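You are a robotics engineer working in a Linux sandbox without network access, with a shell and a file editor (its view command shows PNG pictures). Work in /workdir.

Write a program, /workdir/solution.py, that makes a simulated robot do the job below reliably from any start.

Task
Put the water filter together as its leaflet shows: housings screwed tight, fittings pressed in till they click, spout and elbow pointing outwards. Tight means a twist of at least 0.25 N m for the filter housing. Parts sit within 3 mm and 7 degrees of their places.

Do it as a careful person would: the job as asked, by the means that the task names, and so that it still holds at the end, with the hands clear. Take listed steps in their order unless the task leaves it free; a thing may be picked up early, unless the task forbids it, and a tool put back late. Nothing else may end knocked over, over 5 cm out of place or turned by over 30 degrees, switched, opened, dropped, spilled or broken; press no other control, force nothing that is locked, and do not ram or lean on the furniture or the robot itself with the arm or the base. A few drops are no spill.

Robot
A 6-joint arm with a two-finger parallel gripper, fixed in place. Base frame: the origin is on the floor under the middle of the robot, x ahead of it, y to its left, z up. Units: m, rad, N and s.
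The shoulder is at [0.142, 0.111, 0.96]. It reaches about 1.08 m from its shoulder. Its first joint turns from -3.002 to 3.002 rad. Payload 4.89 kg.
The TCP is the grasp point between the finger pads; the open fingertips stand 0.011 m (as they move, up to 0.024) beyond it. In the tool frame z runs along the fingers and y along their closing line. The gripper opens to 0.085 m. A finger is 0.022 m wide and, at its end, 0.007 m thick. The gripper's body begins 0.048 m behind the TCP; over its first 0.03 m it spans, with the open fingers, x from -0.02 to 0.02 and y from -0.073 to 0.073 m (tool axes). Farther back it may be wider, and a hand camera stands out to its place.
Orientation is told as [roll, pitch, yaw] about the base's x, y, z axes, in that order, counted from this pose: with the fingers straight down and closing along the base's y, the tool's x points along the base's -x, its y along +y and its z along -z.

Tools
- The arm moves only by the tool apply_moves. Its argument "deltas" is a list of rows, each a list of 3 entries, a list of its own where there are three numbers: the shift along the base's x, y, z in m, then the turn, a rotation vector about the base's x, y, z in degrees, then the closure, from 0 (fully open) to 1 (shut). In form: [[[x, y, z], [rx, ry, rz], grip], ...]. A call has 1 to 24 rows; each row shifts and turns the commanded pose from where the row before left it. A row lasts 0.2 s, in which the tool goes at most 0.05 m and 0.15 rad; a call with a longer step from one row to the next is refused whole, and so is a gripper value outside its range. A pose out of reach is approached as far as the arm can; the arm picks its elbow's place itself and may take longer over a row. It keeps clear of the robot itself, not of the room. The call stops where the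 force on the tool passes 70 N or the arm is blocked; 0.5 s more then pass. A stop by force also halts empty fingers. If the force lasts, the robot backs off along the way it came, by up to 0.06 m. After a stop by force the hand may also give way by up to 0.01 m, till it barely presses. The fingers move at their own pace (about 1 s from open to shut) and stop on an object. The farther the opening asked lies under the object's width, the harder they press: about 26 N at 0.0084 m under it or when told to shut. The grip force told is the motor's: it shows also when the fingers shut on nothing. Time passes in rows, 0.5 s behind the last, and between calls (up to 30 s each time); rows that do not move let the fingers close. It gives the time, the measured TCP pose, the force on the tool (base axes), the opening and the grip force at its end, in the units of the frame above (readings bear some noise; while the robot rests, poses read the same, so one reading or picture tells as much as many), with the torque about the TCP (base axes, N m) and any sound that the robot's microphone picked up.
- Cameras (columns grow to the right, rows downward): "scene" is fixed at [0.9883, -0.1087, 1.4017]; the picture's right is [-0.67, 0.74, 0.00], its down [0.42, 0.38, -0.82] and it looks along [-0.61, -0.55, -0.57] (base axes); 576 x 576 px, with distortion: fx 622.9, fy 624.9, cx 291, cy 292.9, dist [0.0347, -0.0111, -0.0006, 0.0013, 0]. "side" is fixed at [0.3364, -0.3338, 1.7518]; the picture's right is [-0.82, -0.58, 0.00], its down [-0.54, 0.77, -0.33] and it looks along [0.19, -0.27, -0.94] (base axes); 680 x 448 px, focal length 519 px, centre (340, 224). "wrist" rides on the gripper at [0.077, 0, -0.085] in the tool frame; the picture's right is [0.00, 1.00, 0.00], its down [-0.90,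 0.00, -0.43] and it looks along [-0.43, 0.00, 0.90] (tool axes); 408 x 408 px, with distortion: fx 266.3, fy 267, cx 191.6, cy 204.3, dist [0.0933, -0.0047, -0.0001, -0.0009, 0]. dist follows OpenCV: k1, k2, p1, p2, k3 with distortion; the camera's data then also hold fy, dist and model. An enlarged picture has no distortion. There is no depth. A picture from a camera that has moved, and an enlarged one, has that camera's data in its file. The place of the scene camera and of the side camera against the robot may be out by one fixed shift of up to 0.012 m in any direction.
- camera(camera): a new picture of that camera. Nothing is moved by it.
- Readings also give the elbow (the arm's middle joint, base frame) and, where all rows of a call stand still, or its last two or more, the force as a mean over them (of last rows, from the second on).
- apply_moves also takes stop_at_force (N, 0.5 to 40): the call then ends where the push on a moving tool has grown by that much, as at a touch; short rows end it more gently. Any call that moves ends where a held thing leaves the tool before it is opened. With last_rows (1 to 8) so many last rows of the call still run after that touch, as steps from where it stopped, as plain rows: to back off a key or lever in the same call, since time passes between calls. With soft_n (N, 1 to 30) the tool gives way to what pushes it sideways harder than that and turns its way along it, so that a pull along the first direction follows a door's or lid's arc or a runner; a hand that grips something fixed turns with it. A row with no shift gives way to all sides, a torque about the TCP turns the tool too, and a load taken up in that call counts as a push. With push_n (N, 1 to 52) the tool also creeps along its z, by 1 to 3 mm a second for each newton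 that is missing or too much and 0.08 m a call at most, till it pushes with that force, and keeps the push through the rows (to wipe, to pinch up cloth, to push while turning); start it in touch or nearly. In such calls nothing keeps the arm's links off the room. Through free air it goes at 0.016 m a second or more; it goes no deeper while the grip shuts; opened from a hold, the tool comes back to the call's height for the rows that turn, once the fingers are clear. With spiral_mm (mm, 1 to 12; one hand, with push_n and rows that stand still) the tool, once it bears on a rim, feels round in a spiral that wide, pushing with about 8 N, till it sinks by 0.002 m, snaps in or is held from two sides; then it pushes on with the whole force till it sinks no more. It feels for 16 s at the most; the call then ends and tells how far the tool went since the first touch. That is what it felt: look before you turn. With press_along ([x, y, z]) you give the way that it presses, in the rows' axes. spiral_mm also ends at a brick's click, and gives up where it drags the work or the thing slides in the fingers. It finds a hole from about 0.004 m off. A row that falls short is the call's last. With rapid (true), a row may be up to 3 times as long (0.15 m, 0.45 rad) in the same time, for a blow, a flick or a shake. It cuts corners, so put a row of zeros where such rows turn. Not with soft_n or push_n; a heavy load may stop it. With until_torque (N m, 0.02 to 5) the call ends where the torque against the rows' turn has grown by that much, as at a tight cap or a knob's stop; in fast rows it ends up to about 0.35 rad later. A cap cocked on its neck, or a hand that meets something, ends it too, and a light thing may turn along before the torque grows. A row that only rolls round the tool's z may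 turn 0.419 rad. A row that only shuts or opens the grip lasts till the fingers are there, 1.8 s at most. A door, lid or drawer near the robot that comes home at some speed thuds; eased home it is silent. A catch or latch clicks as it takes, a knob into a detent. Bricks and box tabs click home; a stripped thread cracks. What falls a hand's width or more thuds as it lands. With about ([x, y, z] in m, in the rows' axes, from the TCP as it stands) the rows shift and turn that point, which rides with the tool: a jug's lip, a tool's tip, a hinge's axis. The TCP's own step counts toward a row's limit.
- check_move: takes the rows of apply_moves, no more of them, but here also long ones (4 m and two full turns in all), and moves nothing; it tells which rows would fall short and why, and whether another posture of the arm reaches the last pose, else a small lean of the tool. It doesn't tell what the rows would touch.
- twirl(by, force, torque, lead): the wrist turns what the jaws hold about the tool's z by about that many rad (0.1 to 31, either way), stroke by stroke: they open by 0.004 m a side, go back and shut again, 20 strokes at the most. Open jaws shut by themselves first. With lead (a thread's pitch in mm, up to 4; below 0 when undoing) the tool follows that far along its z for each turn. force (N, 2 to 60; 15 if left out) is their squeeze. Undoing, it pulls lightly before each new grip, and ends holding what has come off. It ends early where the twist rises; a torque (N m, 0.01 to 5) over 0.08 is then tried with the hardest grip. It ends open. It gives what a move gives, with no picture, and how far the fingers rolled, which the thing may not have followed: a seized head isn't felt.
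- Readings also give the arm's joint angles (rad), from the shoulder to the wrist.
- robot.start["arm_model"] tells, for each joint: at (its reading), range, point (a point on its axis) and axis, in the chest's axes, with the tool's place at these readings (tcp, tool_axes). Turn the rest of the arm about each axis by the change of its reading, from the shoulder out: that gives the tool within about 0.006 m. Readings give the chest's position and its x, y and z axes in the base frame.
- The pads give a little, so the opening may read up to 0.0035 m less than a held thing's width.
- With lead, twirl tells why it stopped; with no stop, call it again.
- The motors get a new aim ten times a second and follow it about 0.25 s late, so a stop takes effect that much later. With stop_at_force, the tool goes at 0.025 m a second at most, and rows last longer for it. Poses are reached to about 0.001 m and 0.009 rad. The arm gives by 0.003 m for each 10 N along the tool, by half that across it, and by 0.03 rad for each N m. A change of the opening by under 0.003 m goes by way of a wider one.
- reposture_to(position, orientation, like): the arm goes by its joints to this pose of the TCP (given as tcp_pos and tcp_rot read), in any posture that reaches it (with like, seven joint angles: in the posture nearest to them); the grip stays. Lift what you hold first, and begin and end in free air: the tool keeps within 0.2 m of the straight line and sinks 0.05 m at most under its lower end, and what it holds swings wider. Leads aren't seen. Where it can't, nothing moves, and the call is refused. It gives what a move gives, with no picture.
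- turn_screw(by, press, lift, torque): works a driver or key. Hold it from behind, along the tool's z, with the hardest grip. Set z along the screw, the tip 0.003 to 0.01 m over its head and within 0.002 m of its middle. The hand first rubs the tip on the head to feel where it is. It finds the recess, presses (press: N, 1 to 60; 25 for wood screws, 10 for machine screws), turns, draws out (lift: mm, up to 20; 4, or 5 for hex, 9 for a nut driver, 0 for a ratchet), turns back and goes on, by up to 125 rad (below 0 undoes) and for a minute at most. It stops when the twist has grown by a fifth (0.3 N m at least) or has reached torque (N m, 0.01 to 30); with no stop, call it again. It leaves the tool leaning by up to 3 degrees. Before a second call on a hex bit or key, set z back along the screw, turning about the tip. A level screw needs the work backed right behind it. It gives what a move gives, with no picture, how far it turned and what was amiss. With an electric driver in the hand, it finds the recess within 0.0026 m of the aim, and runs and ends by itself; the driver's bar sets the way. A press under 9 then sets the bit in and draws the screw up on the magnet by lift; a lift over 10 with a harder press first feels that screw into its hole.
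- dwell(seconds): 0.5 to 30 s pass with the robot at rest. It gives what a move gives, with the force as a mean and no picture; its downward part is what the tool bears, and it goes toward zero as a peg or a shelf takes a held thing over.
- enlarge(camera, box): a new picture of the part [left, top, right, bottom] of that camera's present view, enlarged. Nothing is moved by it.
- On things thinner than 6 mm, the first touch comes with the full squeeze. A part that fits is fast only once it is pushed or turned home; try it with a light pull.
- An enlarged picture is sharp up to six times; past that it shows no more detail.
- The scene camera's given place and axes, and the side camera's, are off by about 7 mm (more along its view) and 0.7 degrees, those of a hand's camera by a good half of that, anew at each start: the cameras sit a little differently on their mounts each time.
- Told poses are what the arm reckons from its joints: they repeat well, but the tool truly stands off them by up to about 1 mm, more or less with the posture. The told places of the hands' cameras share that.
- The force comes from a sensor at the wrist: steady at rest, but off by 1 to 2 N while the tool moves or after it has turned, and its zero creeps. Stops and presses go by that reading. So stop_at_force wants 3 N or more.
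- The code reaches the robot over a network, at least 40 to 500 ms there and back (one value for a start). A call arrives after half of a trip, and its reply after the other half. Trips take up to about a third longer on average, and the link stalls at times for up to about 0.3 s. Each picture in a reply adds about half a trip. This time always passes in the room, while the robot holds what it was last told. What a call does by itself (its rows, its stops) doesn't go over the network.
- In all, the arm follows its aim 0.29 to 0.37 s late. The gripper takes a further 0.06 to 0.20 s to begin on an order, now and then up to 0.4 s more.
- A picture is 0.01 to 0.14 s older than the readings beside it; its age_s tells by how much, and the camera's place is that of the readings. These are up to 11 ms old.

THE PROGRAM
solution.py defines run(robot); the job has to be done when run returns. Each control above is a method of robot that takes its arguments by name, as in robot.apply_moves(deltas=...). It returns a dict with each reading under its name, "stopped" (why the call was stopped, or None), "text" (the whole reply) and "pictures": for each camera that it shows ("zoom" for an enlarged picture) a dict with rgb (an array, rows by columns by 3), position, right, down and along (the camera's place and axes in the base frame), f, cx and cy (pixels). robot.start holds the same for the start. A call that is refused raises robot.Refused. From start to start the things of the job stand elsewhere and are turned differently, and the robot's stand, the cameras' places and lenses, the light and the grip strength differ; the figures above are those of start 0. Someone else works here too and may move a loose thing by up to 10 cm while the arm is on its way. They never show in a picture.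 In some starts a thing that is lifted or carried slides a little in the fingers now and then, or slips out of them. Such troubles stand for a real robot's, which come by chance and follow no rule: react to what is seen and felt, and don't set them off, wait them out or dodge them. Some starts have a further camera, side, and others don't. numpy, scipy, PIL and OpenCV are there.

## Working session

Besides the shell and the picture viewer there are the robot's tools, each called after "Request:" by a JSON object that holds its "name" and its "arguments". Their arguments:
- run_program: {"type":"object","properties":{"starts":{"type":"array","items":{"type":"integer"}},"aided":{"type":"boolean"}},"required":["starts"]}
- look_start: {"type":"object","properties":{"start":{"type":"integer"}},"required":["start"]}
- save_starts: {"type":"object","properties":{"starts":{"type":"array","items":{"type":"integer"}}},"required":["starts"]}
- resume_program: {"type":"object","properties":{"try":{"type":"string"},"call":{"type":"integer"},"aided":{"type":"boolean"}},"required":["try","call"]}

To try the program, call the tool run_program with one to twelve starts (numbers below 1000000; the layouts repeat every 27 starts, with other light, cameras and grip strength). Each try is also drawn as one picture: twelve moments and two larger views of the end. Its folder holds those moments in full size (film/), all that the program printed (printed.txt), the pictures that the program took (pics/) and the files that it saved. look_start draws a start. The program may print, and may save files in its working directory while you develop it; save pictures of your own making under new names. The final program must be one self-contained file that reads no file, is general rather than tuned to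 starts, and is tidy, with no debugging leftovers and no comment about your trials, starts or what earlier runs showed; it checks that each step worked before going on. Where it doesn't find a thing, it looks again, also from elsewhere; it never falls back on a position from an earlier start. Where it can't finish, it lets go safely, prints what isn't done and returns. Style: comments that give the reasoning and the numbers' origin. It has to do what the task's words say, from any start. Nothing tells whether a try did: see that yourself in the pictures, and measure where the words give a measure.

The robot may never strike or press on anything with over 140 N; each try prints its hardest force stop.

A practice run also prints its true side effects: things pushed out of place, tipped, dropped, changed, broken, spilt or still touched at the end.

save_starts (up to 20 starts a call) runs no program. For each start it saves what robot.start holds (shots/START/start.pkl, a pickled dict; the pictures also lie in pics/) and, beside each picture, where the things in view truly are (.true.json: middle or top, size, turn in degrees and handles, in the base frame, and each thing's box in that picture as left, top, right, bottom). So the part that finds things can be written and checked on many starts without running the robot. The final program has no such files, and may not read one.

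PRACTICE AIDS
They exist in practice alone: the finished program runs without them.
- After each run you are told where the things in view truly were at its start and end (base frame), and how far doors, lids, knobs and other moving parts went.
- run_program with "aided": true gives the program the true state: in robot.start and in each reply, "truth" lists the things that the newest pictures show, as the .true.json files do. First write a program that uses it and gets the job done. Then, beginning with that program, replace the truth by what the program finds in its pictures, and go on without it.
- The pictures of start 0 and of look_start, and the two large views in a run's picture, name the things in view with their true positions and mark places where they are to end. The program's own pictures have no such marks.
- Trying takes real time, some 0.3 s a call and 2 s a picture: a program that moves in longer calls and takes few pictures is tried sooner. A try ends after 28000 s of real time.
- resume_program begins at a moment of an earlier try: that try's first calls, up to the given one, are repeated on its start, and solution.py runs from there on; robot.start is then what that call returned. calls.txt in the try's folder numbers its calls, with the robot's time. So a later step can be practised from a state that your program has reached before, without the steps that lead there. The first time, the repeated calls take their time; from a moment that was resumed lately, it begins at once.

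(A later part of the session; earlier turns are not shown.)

```bash
cd /workdir/dev; cat p2_vision.py
```

```text
# --------------------------------------------------------------------------
# Vision
# --------------------------------------------------------------------------

# Hue range in degrees and saturation range of each paint under white light.
PAINTS = {'red': (-18, 11, 0.45, 1), 'orange': (11, 36, 0.52, 1), 'yellow': (33, 66, 0.45, 1),
          'green': (85, 170, 0.25, 1), 'sky': (190, 217, 0.42, 1), 'blue': (214, 245, 0.45, 1),
          'wood': (15, 50, 0.15, 0.7), 'glass': (150, 240, 0.04, 0.55)}


def step(value, edge, width):
    """A soft comparison: 0 well under the edge, 1 well over it."""
    return np.clip(0.5 + (value - edge) / width, 0, 1)


def sample(image, pixels):
    """Bilinear values at pixels of shape (n, m, 2); 0 outside the picture."""
    return cv2.remap(image, pixels.astype(np.float32), None, cv2.INTER_LINEAR)


def colour_slopes(rgb):
    """Squared colour gradient as (cos, sin) of its doubled direction, so that an
    edge counts whichever side is brighter. Logarithms make an edge as strong in
    the hand's shadow as in the light."""
    log = np.log(rgb.astype(np.float32) + 15)
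    colour = np.dstack([0.8 * log.mean(axis=2), log[..., 0] - log[..., 1], log[..., 2] - log[..., 1]])
    gx, gy = cv2.Sobel(colour, -1, 1, 0) / 8, cv2.Sobel(colour, -1, 0, 1) / 8
    return np.dstack([(gx * gx - gy * gy).sum(axis=2), 2 * (gx * gy).sum(axis=2)])


class View:
    """An undistorted picture with its camera. `mount` corrects the told camera
    pose, `gains` undo the colour cast and `hand` lists solids that block the view."""

    def __init__(self, picture, mount=np.eye(4), gains=(1, 1, 1), hand=()):
        left, _, right = np.linalg.svd(np.column_stack(
            [picture['right'], picture['down'], picture['along']]))
        self.told = frame(picture['position'])
        self.told[:3, :3] = left @ right
        self.rgb, self.f = picture['rgb'], picture['f']
        self.middle = np.array([picture['cx'], picture['cy']])
        if 'dist' in picture:
            lens = np.array([[self.f, 0, picture['cx']], [0, picture['fy'], picture['cy']], [0, 0, 1]])
            plain = lens.copy()
            plain[1, 1] = self.f
            self.rgb = cv2.undistort(self.rgb, lens, np.asarray(picture['dist'], float), None, plain)
        self.size = np.array(self.rgb.shape[1::-1])
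        self.hand = list(hand)
        self.correct(mount, gains)

    def correct(self, mount, gains):
        self.pose = self.told @ mount
        self.eye, self.axes = self.pose[:3, 3], self.pose[:3, :3]
        self.gains, self.masks = np.asarray(gains, np.float32), {}

    def project(self, points):
        local = (points - self.eye) @ self.axes
        return self.middle + self.f * local[..., :2] / np.maximum(local[..., 2:], 1e-3)

    def inside(self, pixels, margin=4):
        return np.all((pixels > margin) & (pixels < self.size - 1 - margin), axis=-1)

    def on_level(self, pixels, z):
        """Where the rays of pixels meet the height z."""
        plane = (np.asarray(pixels) - self.middle) / self.f
        rays = np.concatenate([plane, np.ones(plane.shape[:-1] + (1,))], -1) @ self.axes.T
        return self.eye + rays * (z - self.eye[2]) / np.minimum(rays[..., 2:], -1e-3)

    def scale(self, point):
        """Pixels per metre at a point."""
        return self.f / max((point - self.eye) @ self.axes[:, 2], 1e-3)

    def paint(self, name):
        """How well each pixel agrees with a paint, from 0 to 1."""
        if 'hsv' not in self.masks:
            smooth = cv2.GaussianBlur(self.rgb.astype(np.float32), (0, 0), 0.9)
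            self.masks['hsv'] = cv2.cvtColor((smooth + 3) * self.gains, cv2.COLOR_RGB2HSV)
            self.masks['glare'] = step(smooth.max(axis=2), 240, 20)
        if name not in self.masks:
            hue, saturation, value = cv2.split(self.masks['hsv'])
            level = value / np.median(value)  # the exposure differs from picture to picture
            if name == 'black':
                mask = step(-level, -0.75, 0.4) * step(-saturation, -0.45, 0.2)
            elif name == 'white':
                mask = step(level, 0.5, 0.3) * step(-saturation, -0.2, 0.12)
            elif name == 'steel':
                mask = step(-saturation, -0.35, 0.2)
            else:
                first, last, pale, deep = PAINTS[name]
                # Glare clips the strongest channel: it pales a paint and turns orange yellowish.
                pale = pale * (1 - 0.45 * self.masks['glare'])
                last = last + 12 * (name == 'orange') * self.masks['glare']
                away = np.abs((hue - (first + last) / 2 + 180) % 360 - 180)
                mask = (step(-away, (first - last) / 2, 6) * step(saturation, pale, pale / 3)
                        * step(-saturation, -deep - 0.05, 0.1))
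            self.masks[name] = mask.astype(np.float32)
        return self.masks[name]

    @cached_property
    def free(self):
        """1 where the hand does not block the picture."""
        mask = np.zeros(self.rgb.shape[:2], np.float32)
        mask[3:-3, 3:-3] = 1
        for solid, pose in self.hand:
            hull = cv2.convexHull(self.project(place(pose, solid.points)).astype(np.int32))
            cv2.fillConvexPoly(mask, hull, 0)
        return mask

    @cached_property
    def slopes(self):
        return colour_slopes(cv2.GaussianBlur(self.rgb.astype(np.float32), (0, 0), 0.7))

    @cached_property
    def grain(self):
        """The gradient that an edge must exceed to stand out from the noise."""
        return max(0.025, 2.5 * math.sqrt(np.median(norm(self.slopes, axis=2))))

    @cached_property
    def lines(self):
        """Edge directions with all clear edges equally strong, spread a little."""
        even = self.slopes / (norm(self.slopes, axis=2, keepdims=True) + self.grain ** 2)
        return cv2.GaussianBlur(even.astype(np.float32), (0, 0), 1.0)

    def edges(self, pixels, normals, reach):
        """Offset along the normals to the likeliest edge, and its weight in 0..1."""
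        offsets = np.arange(-reach - 1, reach + 1.1, 0.5)
        slopes = sample(self.slopes, pixels[:, None] + offsets[None, :, None] * normals[:, None])
        along = np.sqrt(np.maximum(0, np.einsum('ijk,ik->ij', slopes, doubled(normals))))
        peak = along[:, 2:-2] * (along[:, 2:-2] >= np.maximum(along[:, 1:-3], along[:, 3:-1]))
        best = 2 + np.argmax(peak * np.exp(-(offsets[2:-2] / reach) ** 2), axis=1)
        rows = np.arange(len(pixels))
        before, top, after = along[rows, best - 2], along[rows, best], along[rows, best + 2]
        fine = np.clip(0.5 * (after - before) / np.maximum(2 * top - before - after, 1e-9), -0.5, 0.5)
        strength = peak[rows, best - 2] ** 2
        return offsets[best] + fine, strength / (strength + self.grain ** 2)


def mosaic(tiles):
    """One picture from enlarged tiles that were taken at one pose, the top left first."""
    first, last = tiles[0], tiles[-1]
    middle = np.array([first['cx'], first['cy']])
    size = middle + (last['rgb'].shape[0] - np.array([last['cx'], last['cy']])) * first['f'] / last['f']
    rgb = np.zeros((int(size[1]), int(size[0]), 3), np.uint8)
    for tile in tiles:
        zoom = first['f'] / tile['f']
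        warp = np.column_stack([zoom * np.eye(2), middle - zoom * np.array([tile['cx'], tile['cy']])])
        cv2.warpAffine(tile['rgb'], warp, rgb.shape[1::-1], rgb, borderMode=cv2.BORDER_TRANSPARENT)
    return dict(first, rgb=rgb)


def doubled(normals):
    return np.column_stack([normals[:, 0] ** 2 - normals[:, 1] ** 2,
                            2 * normals[:, 0] * normals[:, 1]])


def posed(things):
    return [(solid, thing.pose) for thing in things if thing.pose is not None
            for solid in thing.kind.solids]


def hidden(eye, points, solids, beyond=0.0):
    """Which points lie behind one of the (solid, pose) pairs, seen from the eye.
    Solids are shrunk by 0.4 mm so that they do not hide their own surface. With
    `beyond`, a solid up to that far behind a point counts as well."""
    length = norm(points - eye, axis=1)
    rays = (points - eye) / length[:, None]
    covered = np.zeros(len(points), bool)
    for solid, pose in solids:
        to_centre = place(pose, solid.centre) - eye
        near = to_centre @ to_centre - (rays @ to_centre) ** 2 < solid.radius ** 2
        near &= ~covered
        if solid.bore or not near.any():
            continue
        normals = solid.planes[:, :3] @ pose[:3, :3].T
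        outside = normals @ (eye - pose[:3, 3]) + solid.planes[:, 3] + 0.4 * MM
        rate = rays[near] @ normals.T
        cross = -outside / np.where(np.abs(rate) < 1e-9, 1e-9, rate)
        enter = np.where(rate < 0, cross, 0).max(axis=1)
        leave = np.where(rate >= 0, cross, np.inf).min(axis=1)
        covered[near] = (enter < leave) & (enter < length[near] + beyond)
    return covered


def outline(view, kind, pose, others=()):
    """The visible points of a thing's outline and marks, with their normals in
    the picture, and the share of them that is neither covered nor out of frame."""
    loops = []
    # The base's plate is left out: its bevel, foot and shadow look all alike.
    for solid in kind.solids[kind is BASE:]:
        points = place(pose, solid.points)
        loops.append(points[cv2.convexHull(view.project(points).astype(np.float32),
                                           returnPoints=False).ravel()])
    rims = len(loops)
    loops += [place(pose, mark) for mark in kind.marks]
    spacing = max(2.0, view.scale(place(pose, kind.centre)) * min(kind.radius, 0.06) / 20)
    found, normals, is_mark = [], [], []
    for index, loop in enumerate(loops):
        loop = np.vstack([loop, loop[:1]])
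        sides = np.diff(view.project(loop), axis=0)
        lengths = np.maximum(norm(sides, axis=1), 1e-9)
        ends = np.cumsum(lengths)
        spots = np.arange(spacing / 2, ends[-1], max(spacing, ends[-1] / 200))
        side = np.searchsorted(ends, spots)
        part = ((ends[side] - spots) / lengths[side])[:, None]
        found.append(loop[side] * part + loop[side + 1] * (1 - part))
        normals.append(sides[side, ::-1] * (1, -1) / lengths[side, None])
        is_mark.append(np.full(len(spots), index >= rims))
    points, normals, is_mark = np.vstack(found), np.vstack(normals), np.concatenate(is_mark)
    # Where two solids of a small part overlap, their paint leaves no edge.
    own = [(solid, pose) for solid in kind.solids]
    keep = ~hidden(view.eye, points, own)
    if kind is not BASE:
        rim = keep & ~is_mark
        keep[rim] = ~hidden(view.eye, points[rim], own, beyond=0.05)
    points, normals = points[keep], normals[keep]
    seen = view.inside(view.project(points))
    seen[seen] = ~hidden(view.eye, points[seen], view.hand + list(others))
    return points[seen], normals[seen], seen.mean() if len(seen) else 0.0


def paint_match(view, kind, pose, others=()):
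    """The mean agreement of the thing's visible skin with its paints."""
    solids = [(solid, pose) for solid in kind.solids] + view.hand + list(others)
    points = place(pose, np.vstack([skin for _, skin in kind.dabs]))
    pixels = view.project(points)
    seen = view.inside(pixels) & ~hidden(view.eye, points, solids)
    paints = np.concatenate([[paint] * len(skin) for paint, skin in kind.dabs])
    shares = [sample(view.paint(paint), pixels[seen & (paints == paint)][None]).mean()
              for paint in sorted(set(paints[seen]))]
    return np.mean(shares) if shares else 0.5


def match(view, kind, pose, others=()):
    """How well a thing at that pose explains a view (0..1), and how much of it shows."""
    points, normals, share = outline(view, kind, pose, others)
    if len(points) < 10:
        return 0.0, 0.0
    offset, weight = view.edges(view.project(points), normals, 2.5)
    slack = 1.0 + 0.3 * MM * view.scale(points.mean(axis=0))
    edges = np.mean(weight * np.exp(-(offset / slack) ** 2))
    return edges / kind.clarity * min(1.0, 0.15 + 1.2 * paint_match(view, kind, pose, others)), share


def support(views, kind, pose, others=()):
    """The match over several views, each weighted by how much it shows. It is
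    lowered where all together show little, since a few edges match by chance."""
    scores, shares = np.array([match(view, kind, pose, others) for view in views]).T
    weights = shares ** 2 + 1e-9
    return scores @ weights / weights.sum() * min(1.0, shares.sum() / 0.7)


def edge_equations(view, kind, pose, others, reach):
    """For each outline point: where it is, how its offset in the picture grows
    with a shift in space, that offset to the nearest edge, and a weight."""
    points, normals, _ = outline(view, kind, pose, others)
    if len(points) < 10:
        return np.zeros((0, 3)), np.zeros((0, 3)), np.zeros(0), np.zeros(0)
    pixels = view.project(points)
    offset, weight = view.edges(pixels, normals, reach)
    depth = (points - view.eye) @ view.axes[:, 2]
    lean = -np.sum(normals * (pixels - view.middle), axis=1) / view.f
    gradient = np.column_stack([normals, lean]) @ view.axes.T * (view.f / depth)[:, None]
    # Neighbouring points err alike: a view counts as 40 points of 0.7 px at most.
    return points, gradient, offset, weight * min(1.0, 40 / len(points)) / 0.7 ** 2


def solve(rows, offsets, weights, sigma, so_far, reach):
    """Robust least squares with a prior of the given sigma about the start."""
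    prior = np.diag(1 / np.square(sigma))
    change = np.zeros(len(sigma))
    for limit in (reach, reach / 2, reach / 3, reach / 3):
        scaled = rows.T * (weights / (1 + ((offsets - rows @ change) / max(limit, 0.7)) ** 2) ** 2)
        change = np.linalg.solve(scaled @ rows + prior, scaled @ offsets - prior @ so_far)
    return change


# Freedom of a fit: standard deviations of shifts along and turns about x, y, z.
FIXED = 1e-6
ON_FLAT = (10 * MM, 10 * MM, FIXED, FIXED, FIXED, 20 * DEG)
PROPPED = (10 * MM, 10 * MM, 3 * MM, 10 * DEG, 10 * DEG, 20 * DEG)
LEANING = (3 * MM, 3 * MM, 0.5 * MM, 2 * DEG, 2 * DEG, 20 * DEG)
SEATED = (0.2 * MM, 0.2 * MM, 5 * MM, 1 * DEG, 1 * DEG, 10 * DEG)
FREE = (10 * MM, 10 * MM, 10 * MM, 20 * DEG, 20 * DEG, 20 * DEG)


def refine(views, kind, pose, sigma, others=(), reaches=(4, 3, 2), axes=np.eye(3), pivot=None):
    """Move a pose until its outline lies on the views' edges. `sigma` holds along
    `axes`, and turns are about the point `pivot` of the thing."""
    so_far = np.zeros(6)
    for reach in reaches:
        about = place(pose, kind.centre if pivot is None else pivot)
        parts = [edge_equations(view, kind, pose, others, reach) for view in views]
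        points, gradient, offsets, weights = (np.concatenate(part) for part in zip(*parts))
        rows = np.hstack([gradient @ axes, np.cross(points - about, gradient) @ axes])
        change = solve(rows, offsets, weights, sigma, so_far, reach)
        so_far += change
        pose = twist(axes @ change[:3], axes @ change[3:], about) @ pose
    return pose


def slide(view, kind, pose, span, others=(), level=True):
    """Try the outline at all shifts up to `span` in the picture. Returns the best
    score and the pose moved there, on its level or else square to the view."""
    points, normals, share = outline(view, kind, pose, others)
    if len(points) < 10 or share < 0.2:
        return 0.0, pose
    every = max(1, len(points) // 90)
    pixels, direction = view.project(points[::every]), doubled(normals[::every])
    centre = place(pose, kind.centre)
    far = int(min(60, span * view.scale(centre))) + 1
    lines = cv2.copyMakeBorder(view.lines, far, far, far, far, cv2.BORDER_CONSTANT)
    scores = sum(lines[y:y + 2 * far + 1, x:x + 2 * far + 1] @ way.astype(np.float32)
                 for (x, y), way in zip(pixels.round().astype(int), direction)) / len(pixels)
    row, column = np.unravel_index(np.argmax(scores), scores.shape)
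    shift = np.array([column - far, row - far])
    if level:
        move = view.on_level(view.project(centre) + shift, centre[2]) - centre
    else:
        move = view.axes[:, :2] @ shift / view.scale(centre)
    return scores[row, column], shifted(pose, move)


def calibrate(views, base, others=()):
    """Fit the hand camera's error on its mount together with the base's pose.
    Views at several turns of the wrist tell the two apart. The priors are the
    task's figures for the hand camera: about 4 mm, more along its view, and
    0.4 degrees."""
    sigma = (4 * MM, 4 * MM, 8 * MM) + (0.5 * DEG,) * 3 + (20 * MM, 20 * MM, 5 * DEG)
    mount, so_far, sightings = np.eye(4), np.zeros(9), []
    # Each view first finds the base by itself, since they may disagree by 1 cm.
    for view in views:
        seen_at = refine([view], BASE, slide(view, BASE, base, 15 * MM, others)[1], FREE, others,
                         (6, 4, 3, 2))
        score, share = match(view, BASE, seen_at, others)
        if score > 0.4 and share > 0.4:
            sightings.append((view, inv(view.pose) @ seen_at))
    if len(sightings) < 3:
        raise Trouble('saw too little of the base to calibrate the camera')
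    for number, reach in enumerate((8, 8, 3, 2, 2)):
        rows, offsets, weights = [], [], []
        for view, from_camera in sightings:
            view.correct(mount, view.gains)
            seen_at = view.pose @ from_camera if number < 2 else base
            points, gradient, offset, weight = edge_equations(view, BASE, seen_at, others, min(reach, 3))
            wanted = place(base @ inv(seen_at), points)
            offsets.append(offset + np.sum(gradient * (points - wanted), axis=1))
            weights.append(weight)
            rows.append(np.hstack([-gradient @ view.axes,
                                   -np.cross(points - view.eye, gradient) @ view.axes,
                                   gradient[:, :2], np.cross(points - base[:3, 3], gradient)[:, 2:]]))
        change = solve(np.vstack(rows), np.concatenate(offsets), np.concatenate(weights),
                       sigma, so_far, reach)
        so_far += change
        mount = mount @ twist(change[:3], change[3:6])
        base = twist((*change[6:8], 0), (0, 0, change[8]), base[:3, 3]) @ base
    return mount, base


def white_gains(views, base):
    """Colour gains that make the base's plate grey, from its unclipped pixels."""
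    spots = place(base, lattice(range(-125, 126, 10), (-12, -4, 56, 62), (PLATE_TOP,)))
    colours = np.vstack([sample(view.rgb, view.project(spots)[None])[0] for view in views]) * 1.0
    colours = colours[(colours.max(axis=1) < 245) & (colours.min(axis=1) > 60)]
    if len(colours) < 20:
        return np.ones(3)
    return 1 / np.median(colours / colours.mean(axis=1, keepdims=True), axis=0)


def blobs(view, mask, z, least, most):
    """Middles, at the height z, of a mask's patches with an area in least..most."""
    _, _, stats, middles = cv2.connectedComponentsWithStats((mask > 0.5).astype(np.uint8))
    spots = view.on_level(middles[1:], z)
    return [spot for spot, area in zip(spots, stats[1:, cv2.CC_STAT_AREA])
            if area > 8 and least < area / view.scale(spot) ** 2 < most]


def find_base(view):
    """The base's pose from its yellow and green discs, or None. The discs cover
    about 9 cm2 each, less when seen aslant, and stand 176 mm apart."""
    level = TABLE + NECK_TOP * MM
    best, found = 0.3, None
    for yellow, green in itertools.product(blobs(view, view.paint('yellow'), level, 1.5e-4, 16e-4),
                                           blobs(view, view.paint('green'), level, 1.5e-4, 16e-4)):
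        if abs(norm(green - yellow) - 176 * MM) < 18 * MM:
            pose = frame((yellow + green) / 2, heading(green - yellow)) @ at_mm(0, -27, -NECK_TOP)
            pose = refine([view], BASE, slide(view, BASE, pose, 8 * MM)[1], ON_FLAT)
            score = match(view, BASE, refine([view], BASE, pose, FREE))[0]
            if score > best:
                best, found = score, pose
    return found


@lru_cache(maxsize=None)
def stencil(kind, rest):
    """A resting thing from above: the height at which most of its edges lie, the
    points and normals of those edges, and (paint, points) pairs."""
    above = View({'rgb': np.zeros((1200, 1200, 3), np.uint8), 'f': 4000, 'cx': 600, 'cy': 600,
                  'position': 1.5 * UP, 'right': (1, 0, 0), 'down': (0, -1, 0), 'along': -UP})
    pose = kind.rests[rest]
    points, normals, _ = outline(above, kind, pose)
    height = np.quantile(points[:, 2], 0.6, method='nearest')
    level = np.abs(points[:, 2] - height) < 10 * MM
    dabs = {}
    for paint, skin in kind.dabs:
        skin = place(pose, skin)
        shows = ~hidden(above.eye, skin, posed([Thing(kind, pose)])) & (skin[:, 2] > height - 10 * MM)
        dabs.setdefault(paint, []).extend(skin[shows])
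    return (height, points[level], normals[level] * (1, -1),
            [(paint, np.array(skin)) for paint, skin in dabs.items() if skin])


class Plan:
    """Several views merged into one from straight above, for a first search.
    Only what lies at the height asked for agrees between the views."""

    def __init__(self, views, pose, half_x, half_y, cell=2 * MM):
        self.views, self.pose, self.cell = views, pose, cell
        x, y = np.meshgrid(np.arange(-half_x, half_x, cell), np.arange(-half_y, half_y, cell))
        self.spots = place(pose, np.dstack([x, y, np.zeros_like(x)]))

    def layers(self, height):
        """For each view, where the cells at that height appear and how much each
        counts: not at all behind the fingers, and less when seen aslant."""
        points = self.spots + height * UP
        for view in self.views:
            pixels = view.project(points).astype(np.float32)
            steep = unit(view.eye - points)[..., 2].astype(np.float32)
            yield view, pixels, sample(view.free, pixels) * steep ** 8

    def merge(self, height, paints):
        """Edge directions (as in View.lines) and paint agreements at a height."""
        lines, agreements, weights = 0.0, 0.0, 1e-3
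        for view, pixels, weight in self.layers(height):
            shrink = max(0.5, 0.4 * self.cell * view.scale(self.pose[:3, 3]))
            slopes = colour_slopes(sample(cv2.GaussianBlur(view.rgb, (0, 0), shrink), pixels))
            even = slopes / (norm(slopes, axis=2, keepdims=True) + view.grain ** 2)
            lines = lines + weight[..., None] * even
            agreements = agreements + weight * np.array([sample(view.paint(paint), pixels) for paint in paints])
            weights = weights + weight
        return cv2.GaussianBlur(lines / weights[..., None], (0, 0), 0.6), agreements / weights

    def correlate(self, field, points, values):
        """For each cell, the mean of `values` times the field at `points` about it."""
        cells = np.round(points[:, :2] / self.cell).astype(int)
        reach = np.abs(cells).max()
        kernel = np.zeros((2 * reach + 1,) * 2, np.float32)
        np.add.at(kernel, (cells[:, 1] + reach, cells[:, 0] + reach), values / len(points))
        return cv2.filter2D(np.ascontiguousarray(field, np.float32), -1, kernel, borderType=cv2.BORDER_CONSTANT)

    def seeds(self, kind, rest, count):
        """The likeliest poses of a thing in one of its rests."""
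        height, points, normals, dabs = stencil(kind, rest)
        lines, agreements = self.merge(height, [paint for paint, _ in dabs])
        upright = kind.is_round and abs(kind.rests[rest][2, 2]) > 0.99
        steps = 1 if upright else int(np.clip(kind.radius / (1.5 * MM), 18, 48))
        best, yaws = np.zeros(lines.shape[:2], np.float32), np.zeros(lines.shape[:2])
        for yaw in np.arange(steps) * 2 * math.pi / steps:
            turn = frame(yaw=yaw)
            ways = doubled(normals @ turn[:2, :2].T)
            edges = sum(self.correlate(lines[..., k], place(turn, points), ways[:, k]) for k in (0, 1))
            paint = np.mean([self.correlate(agreement, place(turn, skin), 1.0)
                             for agreement, (_, skin) in zip(agreements, dabs)], axis=0)
            scores = (np.maximum(edges, 0) + 0.1) * (paint + 0.1)
            yaws[scores > best] = yaw
            best = np.maximum(best, scores)
        found, least = [], max(0.06, 0.25 * best.max())
        while len(found) < count and best.max() > least:
            row, column = np.unravel_index(np.argmax(best), best.shape)
            yaw = heading(self.pose[:3, 0]) + yaws[row, column]
            found.append(frame(self.spots[row, column], yaw) @ kind.rests[rest])
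            cv2.circle(best, (int(column), int(row)), int(0.6 * kind.radius / self.cell), 0, -1)
        return found


def find_rack(views, base):
    """The rack's pose, with +y towards the base, or None. It is found by its row
    of dark holes, 52 mm apart, since its wood is much like the bench's."""
    pitch, best, found = 52 * MM, 0.4, None
    for view in views:
        grey = cv2.GaussianBlur(view.rgb.mean(axis=2).astype(np.float32), (0, 0), 0.9)
        size = int(22 * MM * view.scale(base[:3, 3]))
        pits = grey < 0.75 * cv2.morphologyEx(grey, cv2.MORPH_CLOSE, np.ones((size, size)))
        spots = np.reshape(blobs(view, pits, TABLE + RACK_TOP * MM, 0.3e-4, 2.5e-4), (-1, 3))
        rows = {}
        for first, second in itertools.combinations(spots, 2):
            if abs(norm(second - first) - pitch) < 3 * MM:
                x, y, _ = place(inv(frame(first, heading(second - first))), spots).T
                count = np.round(x / pitch)
                in_row = (np.hypot(x - count * pitch, y) < 4 * MM) & (np.abs(count) < 7)
                if in_row.sum() >= 4:
                    rows[tuple(np.flatnonzero(in_row))] = spots[in_row][np.argsort(x[in_row])]
        for row in sorted(rows.values(), key=len)[-4:]:
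            along = frame(row[0] - RACK_TOP * MM * UP, heading(row[-1] - row[0]))
            for missing in range(7 - round(norm(row[-1] - row[0]) / pitch)):
                pose = along @ at_mm(156 - 52 * missing, 0)
                if place(inv(pose), base[:3, 3])[1] < 0:
                    pose = pose @ frame(yaw=math.pi)
                pose = refine([view], RACK, pose, ON_FLAT)
                score = match(view, RACK, pose)[0]
                if score > best:
                    best, found = score, pose
    return found
```

```bash
cd /workdir/dev; cat p3_arm.py
```

```text
# --------------------------------------------------------------------------
# The hand and the arm
# --------------------------------------------------------------------------

FULL_OPEN = 0.0853
DOWN = np.diag([-1.0, 1.0, -1.0, 1.0])  # the tool's axes with the fingers straight down
# The hand camera in the tool frame, as the task gives it: its columns are the
# picture's right, its down and its line of sight.
CAMERA = frame((0.077, 0, -0.0844), pitch=-25.44 * DEG) @ frame(yaw=90 * DEG)
PAD_HALF, PAD_LENGTH = 11 * MM, 37.5 * MM


def fingertip(opening):
    """How far the fingertips stand beyond the TCP. They swing on links of 57 mm,
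    from 24 mm when shut to 11 mm when open."""
    return 24 * MM - (57 * MM - math.sqrt((57 * MM) ** 2 - (opening / 2 - 5.5 * MM) ** 2))


def finger_pieces(opening):
    """Corner points (mm) of one finger, and the (y, z) ends of its two links."""
    inner, tip = opening / 2 / MM, fingertip(opening) / MM
    driver = (np.interp(opening, (0, 0.043, 0.085), (55, 63, 64)),
              np.interp(opening, (0, 0.043, 0.085), (-64, -74, -86)))
    knuckle, heel = (inner + 6, tip - 43), (inner + 21, tip - 50)
    return inner, tip, [(knuckle, (12.7, -78), 13), (heel, driver, 7), (knuckle, heel, 7)]


@lru_cache(maxsize=None)
def hand_balls(opening):
    """The hand as balls (x, y, z, radius) in the tool frame, measured from
    pictures. The bulky pieces carry a margin of 3 mm in their radius."""
    inner, tip, links = finger_pieces(opening)
    across = (-11, -5.5, 0, 5.5, 11)
    pieces = [(lattice(across, (inner, inner + 7.5), tip - np.arange(0, 38, 6.2)), 0),
              (lattice(across, (inner + 13.5,), tip - np.arange(6, 44, 6.2)), 0)]
    for start, end, half in links:
        pieces += [(lattice((-half, 0, half), (y,), (z,)), 8)
                   for y, z in np.linspace(start, end, 3 if start[1] - end[1] < 10 else 6)]
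    pieces += [(points * (1, -1, 1), radius) for points, radius in pieces]
    pieces += [(lattice((-12, 0, 12), (-16, -8, 0, 8, 16), (-53,)), 4),  # palm
               (lattice((-10, 10), (-30, 30), (-70, -84)), 12),
               (circle(30, -105, count=12), 11),
               (lattice((0,), (0,), range(-135, -261, -25)), 43),  # body and flange
               (lattice((-54, -42), (-16, 0, 16), (-86, -103, -120)), 6),  # cable box
               (lattice((50, 62), (0,), (-108,)), 11),  # camera and its bracket
               (place(CAMERA, lattice((-11, 0, 11), (-11, 0, 11), (-24, -12, -1))), 6)]
    return np.vstack([np.column_stack([points, np.full(len(points), radius * MM)])
                      for points, radius in pieces])


@lru_cache(maxsize=None)
def sweep(width, play):
    """The hand's balls both when it grips that width and when it is open by the play."""
    return np.unique(np.vstack([hand_balls(width), hand_balls(width + 2 * play)]), axis=0)


@lru_cache(maxsize=None)
def hand_solids(opening):
    """The fingers and their links as solids, for what they hide from the camera."""
    inner, tip, links = finger_pieces(opening)
    pieces = [lattice((-12, 12), (inner + 0.5, inner + 14), (tip + 1, tip - 45))]
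    pieces += [np.vstack([lattice((-half - 7, half + 7), (y - 6, y + 7), (z - 7, z + 7))
                          for y, z in (start, end)]) for start, end, half in links]
    return [Solid(points * (1, side, 1)) for points in pieces for side in (1, -1)]


class Linkage:
    """Closed-form kinematics of the arm, in the posture that it starts in: three
    parallel joints in an upright plane, then two wrist joints."""

    def __init__(self, start):
        model = start['arm_model']
        points = np.array(model['point']) + start['chest position']
        side, forward = np.array(model['axis'][1]), -np.array(model['axis'][5])
        tcp = np.add(model['tcp'], start['chest position'])
        self.shoulder = points[0]
        flat = [point - side * ((point - points[0]) @ side) for point in points]
        self.upper, self.fore = norm(flat[3] - flat[1]), norm(flat[4] - flat[3])
        self.offset = (points[5] - points[0]) @ side
        self.neck = (points[6] - points[5]) @ forward
        self.hand = (tcp - points[5]) @ np.array(model['tool_axes'])[:, 2]
        self.limits = np.delete(np.array(model['range']), 2, axis=0) + (0.08, -0.08)
        self.limits[0] = (-1.9, 1.95)  # beyond, check_move reports the robot's own body
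        self.limits[2, 0] = 0.2  # a straighter elbow gives way too easily
        self.limits[4] = (0.35, math.pi - 0.35)  # away from the wrist's singularity

    def joints(self, pose):
        """The joint angles for a tool pose, or None if it is out of reach."""
        along = pose[:3, 2]
        wrist = pose[:3, 3] - self.hand * along - self.shoulder
        distance = math.hypot(wrist[0], wrist[1])
        if distance < 0.25:
            return None
        pan = heading(wrist) - math.asin(self.offset / distance)
        c, s = math.cos(pan), math.sin(pan)
        ahead, aside = along[0] * c + along[1] * s, along[1] * c - along[0] * s
        pitch = math.atan2(-ahead, -along[2])
        x = wrist[0] * c + wrist[1] * s - self.neck * math.cos(pitch)
        z = wrist[2] + self.neck * math.sin(pitch)
        bend = (x * x + z * z - self.upper ** 2 - self.fore ** 2) / (2 * self.upper * self.fore)
        if abs(bend) > 1:
            return None
        elbow = math.acos(bend)
        lift = math.atan2(x, z) - math.atan2(self.fore * math.sin(elbow), self.upper + self.fore * bend)
        neck = np.array([c * math.cos(pitch), s * math.cos(pitch), -math.sin(pitch)])
        roll = math.atan2(neck @ pose[:3, 1], -neck @ pose[:3, 0])
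        return np.array([pan, lift, elbow, lift + elbow - pitch, math.acos(aside), roll])

    def allowed(self, pose):
        """As joints(), but None also outside the joints' ranges."""
        angles = self.joints(pose)
        if angles is None or np.any(angles < self.limits[:, 0]) or np.any(angles > self.limits[:, 1]):
            return None
        # The upper arm meets the body when it leans back, the sooner the more it is turned left.
        return angles if angles[1] > -0.42 + 0.22 * max(0.0, angles[0]) else None

    def skeleton(self, angles):
        """The elbow, the forearm's end, the wrist's first bend, and two axes."""
        pan, lift, elbow, wrist = angles[:4]
        ahead = np.array([math.cos(pan), math.sin(pan), 0])
        side = np.array([-ahead[1], ahead[0], 0])
        joint = self.shoulder + self.upper * (ahead * math.sin(lift) + UP * math.cos(lift))
        end = joint + self.fore * (ahead * math.sin(lift + elbow) + UP * math.cos(lift + elbow))
        neck = ahead * math.cos(lift + elbow - wrist) - UP * math.sin(lift + elbow - wrist)
        return joint, end, end + self.offset * side, side, neck

    def pose(self, angles):
        _, _, bend, side, neck = self.skeleton(angles)
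        along = side * math.cos(angles[4]) - np.cross(neck, side) * math.sin(angles[4])
        across = np.cross(neck, along) * math.sin(angles[5]) - neck * math.cos(angles[5])
        pose = frame(bend + self.neck * neck + self.hand * along)
        pose[:3, :3] = np.column_stack([across, np.cross(along, across), along])
        return pose

    def balls(self, angles):
        """The forearm and wrist as balls: links of 40 mm radius, with 12 mm to spare."""
        joint, end, bend, side, neck = self.skeleton(angles)
        points = np.vstack([np.linspace(joint, end, 9), np.linspace(end - 0.015 * side, bend, 5),
                            np.linspace(bend - 0.012 * neck, bend + self.neck * neck, 4)])
        return np.column_stack([points, np.full(len(points), 52 * MM)])


class Obstacles:
    """Things on the bench as upright columns with rounded box footprints. Nothing
    overhangs in this model, so a pose that is free stays free when raised."""

    def __init__(self):
        self.rows, self.owners = [], []

    def add(self, pose, half_x, half_y, radius, top, bore=0.0, owner=None):
        yaw = heading(pose[:3, 0])
        self.rows.append((pose[0, 3], pose[1, 3], math.cos(yaw), math.sin(yaw),
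                          half_x, half_y, radius, top, bore))
        self.owners.append(owner)

    def add_thing(self, thing):
        for solid in thing.kind.solids:
            points = place(thing.pose, solid.points)
            top = points[:, 2].max()
            if solid.axis is not None and abs(thing.pose[2, :3] @ solid.axis) > 0.98:
                middle = place(thing.pose, solid.centre)
                radius = norm((points - middle)[:, :2], axis=1).max()
                self.add(frame(middle), 0, 0, radius, top, solid.bore, thing)
            else:
                (x, y), size, angle = cv2.minAreaRect((points[:, :2] / MM).astype(np.float32))
                self.add(at_mm(x, y, yaw=angle * DEG), size[0] * MM / 2, size[1] * MM / 2, 0, top,
                         owner=thing)

    @cached_property
    def table(self):
        return np.array(self.rows, np.float32).reshape(-1, 9)

    def gaps(self, balls):
        """The least distance of the balls from each column, up to 40 mm."""
        x, y, _, _, half_x, half_y, radius, top, _ = self.table.T
        low = (balls[:, :3] - balls[:, 3:]).min(axis=0) - 40 * MM
        high = (balls[:, :3] + balls[:, 3:]).max(axis=0) + 40 * MM
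        size = np.hypot(half_x, half_y) + radius
        near = ((top > low[2]) & (x + size > low[0]) & (x - size < high[0])
                & (y + size > low[1]) & (y - size < high[1]))
        gaps = np.full(len(top), 40 * MM)
        if near.any():
            x, y, cos, sin, half_x, half_y, radius, top, bore = self.table[near].T[:, :, None]
            balls = balls.astype(np.float32)
            dx, dy = balls[:, 0] - x, balls[:, 1] - y
            u, v = np.abs(dx * cos + dy * sin) - half_x, np.abs(dy * cos - dx * sin) - half_y
            out = np.hypot(np.maximum(u, 0), np.maximum(v, 0)) + np.minimum(np.maximum(u, v), 0)
            out = np.where(bore > 0, np.maximum(out - radius, bore - out), out - radius)
            over = balls[:, 2] - top
            distance = (np.hypot(np.maximum(out, 0), np.maximum(over, 0))
                        + np.minimum(np.maximum(out, over), 0) - balls[:, 3])
            gaps[near] = np.minimum(distance.min(axis=1), 40 * MM)
        return gaps

    def gap(self, balls):
        return self.gaps(balls).min(initial=40 * MM)


def moved_balls(pose, balls):
    return np.column_stack([place(pose, balls[:, :3]), balls[:, 3]])


def over_table(balls):
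    return (balls[:, 2] - balls[:, 3]).min() - TABLE


class Arm:
    """Moves the robot and keeps track of the tool's pose.

    The tool follows commanded steps more closely (0.3 mm) than its readings
    tell (0.5 mm), so the pose is the sum of the steps, set right by each hand
    picture, whose camera pose is the finest reading there is."""

    def __init__(self, robot):
        self.robot, self.reply = robot, robot.start
        self.linkage = Linkage(robot.start)
        self.pose = self.measured()
        self.closure = 0.0
        self.mount, self.gains = np.eye(4), np.ones(3)
        self.heard = ''

    def measured(self):
        pose = frame(self.reply['tcp_pos'])
        pose[:3, :3] = Rotation.from_euler('xyz', self.reply['tcp_rot']).as_matrix()
        return pose @ DOWN

    @property
    def opening(self):
        return round(self.reply['opening'], 3)

    def take(self, reply):
        """Note a reply and return why its call ended early, or None. After a stop
        the arm's own aim is where it stands."""
        self.reply = reply
        self.heard += ' ' + str(reply.get('heard', ''))
        stopped = reply['stopped'] or ('out of reach' if 'out of reach' in reply['text'] else None)
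        if stopped:
            self.pose = self.measured()
        return stopped

    def follow(self, poses, **options):
        """Go through the poses, a row each. Returns why it stopped, or None."""
        for first in range(0, len(poses), 24):
            rows = []
            for pose in poses[first:first + 24]:
                rows.append([(pose[:3, 3] - self.pose[:3, 3]).tolist(),
                             (turn_between(self.pose, pose) / DEG).tolist(), self.closure])
                self.pose = pose
            stopped = self.take(self.robot.apply_moves(deltas=rows, **options))
            if stopped:
                return stopped
        return None

    @staticmethod
    def line(start, end, stride=40 * MM):
        """Rows along a straight line, within the limits of 0.05 m and 0.15 rad."""
        shift, turn = end[:3, 3] - start[:3, 3], turn_between(start, end)
        count = math.ceil(max(norm(shift) / stride, norm(turn) / 0.148, 0.5))
        return [twist(shift * k / count, turn * k / count, start[:3, 3]) @ start
                for k in range(1, count + 1)]

    def swing(self, first, last):
        """Rows along a straight line in joint space, which never leaves the reach."""
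        count = 1
        while True:
            poses = [self.linkage.pose(angles) for angles in np.linspace(first, last, count + 1)]
            worst = max(max(norm(b[:3, 3] - a[:3, 3]) / 0.047, norm(turn_between(a, b)) / 0.142)
                        for a, b in zip(poses, poses[1:]))
            if worst <= 1:
                return poses[1:]
            count = max(count + 1, int(count * worst))

    def move(self, pose, stride=40 * MM):
        stopped = self.follow(self.line(self.pose, pose, stride))
        if stopped:
            raise Trouble(stopped)

    def feel(self, pose, force, stride=2 * MM):
        """Go straight towards a pose until the push grows by `force`; True if it did.
        The arm stops 0.25 s late, which adds about 4 N for each millimetre of stride."""
        return bool(self.follow(self.line(self.pose, pose, stride) + [pose] * 2, stop_at_force=force))

    def set_opening(self, opening):
        """Set the opening that the fingers go to with the next rows."""
        self.closure = float(np.clip(1 - opening / FULL_OPEN, 0, 1))

    def fingers(self, opening):
        self.set_opening(opening)
        self.follow([self.pose])

    def body(self, pose, angles, load):
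        """Balls of the hand with its load, and of the arm."""
        return moved_balls(pose, load), self.linkage.balls(angles)

    def raised(self, pose, z):
        """The pose at the height z and its joint angles, moved in or out as far as
        the arm's reach needs it."""
        inwards = unit((self.linkage.shoulder - pose[:3, 3]) * (1, 1, 0))
        for pull in sorted(np.arange(-15, 21) * 10 * MM, key=abs):
            high = shifted(pose, (z - pose[2, 3]) * UP + pull * inwards)
            angles = self.linkage.joints(high)
            if angles is not None and angles[2] > 0.17 and angles[1] > -0.44 + 0.22 * max(0.0, angles[0]):
                return high, angles
        return None, None

    def route(self, goal, obstacles, load, wary=None):
        """Rows that go up, across and down to the goal, no higher than it takes to
        keep 15 mm from everything, or None. `wary` holds further obstacles that
        count only on the way across."""
        def gap(pose, *sets):
            angles = self.linkage.joints(pose)
            if angles is None:
                return -1.0
            hand, arm = self.body(pose, angles, load)
            return min(over_table(hand), *(found.gap(balls) for found in sets for balls in (hand, arm)))

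        def upright_or_free(low, high):
            return (norm((high - low)[:2, 3]) < 1 * MM
                    or all(gap(pose, obstacles) > min(8 * MM, gap(low, obstacles))
                           for pose in self.line(low, high, 15 * MM)))

        start = self.pose
        for z in np.arange(min(start[2, 3], goal[2, 3]), 1.25, 15 * MM):
            (rise, first), (drop, last) = (self.raised(end, max(z, end[2, 3])) for end in (start, goal))
            if rise is None or drop is None:
                continue
            across = self.swing(first, last)
            checks = [rise, drop] + [self.linkage.pose(angles)
                                     for angles in np.linspace(first, last, 2 * len(across) + 1)]
            if (all(gap(pose, obstacles, wary or obstacles) >= 15 * MM for pose in checks)
                    and upright_or_free(start, rise) and upright_or_free(goal, drop)):
                # Rows of rest keep the lagging arm from cutting corners, and let it settle.
                up = self.line(start, rise) + [rise] if rise[2, 3] - start[2, 3] > 2 * MM else []
                down = [drop] + self.line(drop, goal) if drop[2, 3] - goal[2, 3] > 2 * MM else []
                rows = (up + across + down)[:-1] + [goal] * 3
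                return [pose for a, b in zip([start] + rows, rows) for pose in self.line(a, b, 0.0495)]
        return None

    def enlarged(self, x, y, half):
        box = [int(x - half), int(y - half), int(x + half), int(y + half)]
        return self.robot.enlarge(camera='wrist', box=box)['pictures']['zoom']

    def picture(self, target=None, span=None):
        """A hand picture `span` wide about a target. With no span it is the whole
        view, pieced together from four enlarged quarters for their finer detail."""
        lens = self.robot.start['pictures']['wrist']
        size = lens['rgb'].shape[0]
        if span is None:
            half = size // 4 + 3
            picture = mosaic([self.enlarged(x, y, half) for x in (half, size - half) for y in (half, size - half)])
        else:
            local = place(inv(self.pose @ CAMERA @ self.mount), target)
            middle = np.array([lens['cx'], lens['cy']]) + lens['f'] * local[:2] / local[2]
            half = int(np.clip(lens['f'] * span / local[2], size / 6, size) / 2)
            picture = self.enlarged(*np.clip(middle, half, size - half).astype(int), half)
        view = View(picture, self.mount, self.gains)
        self.pose = view.told @ inv(CAMERA)
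        view.hand = [(solid, self.pose) for solid in hand_solids(self.opening)]
        return view
```

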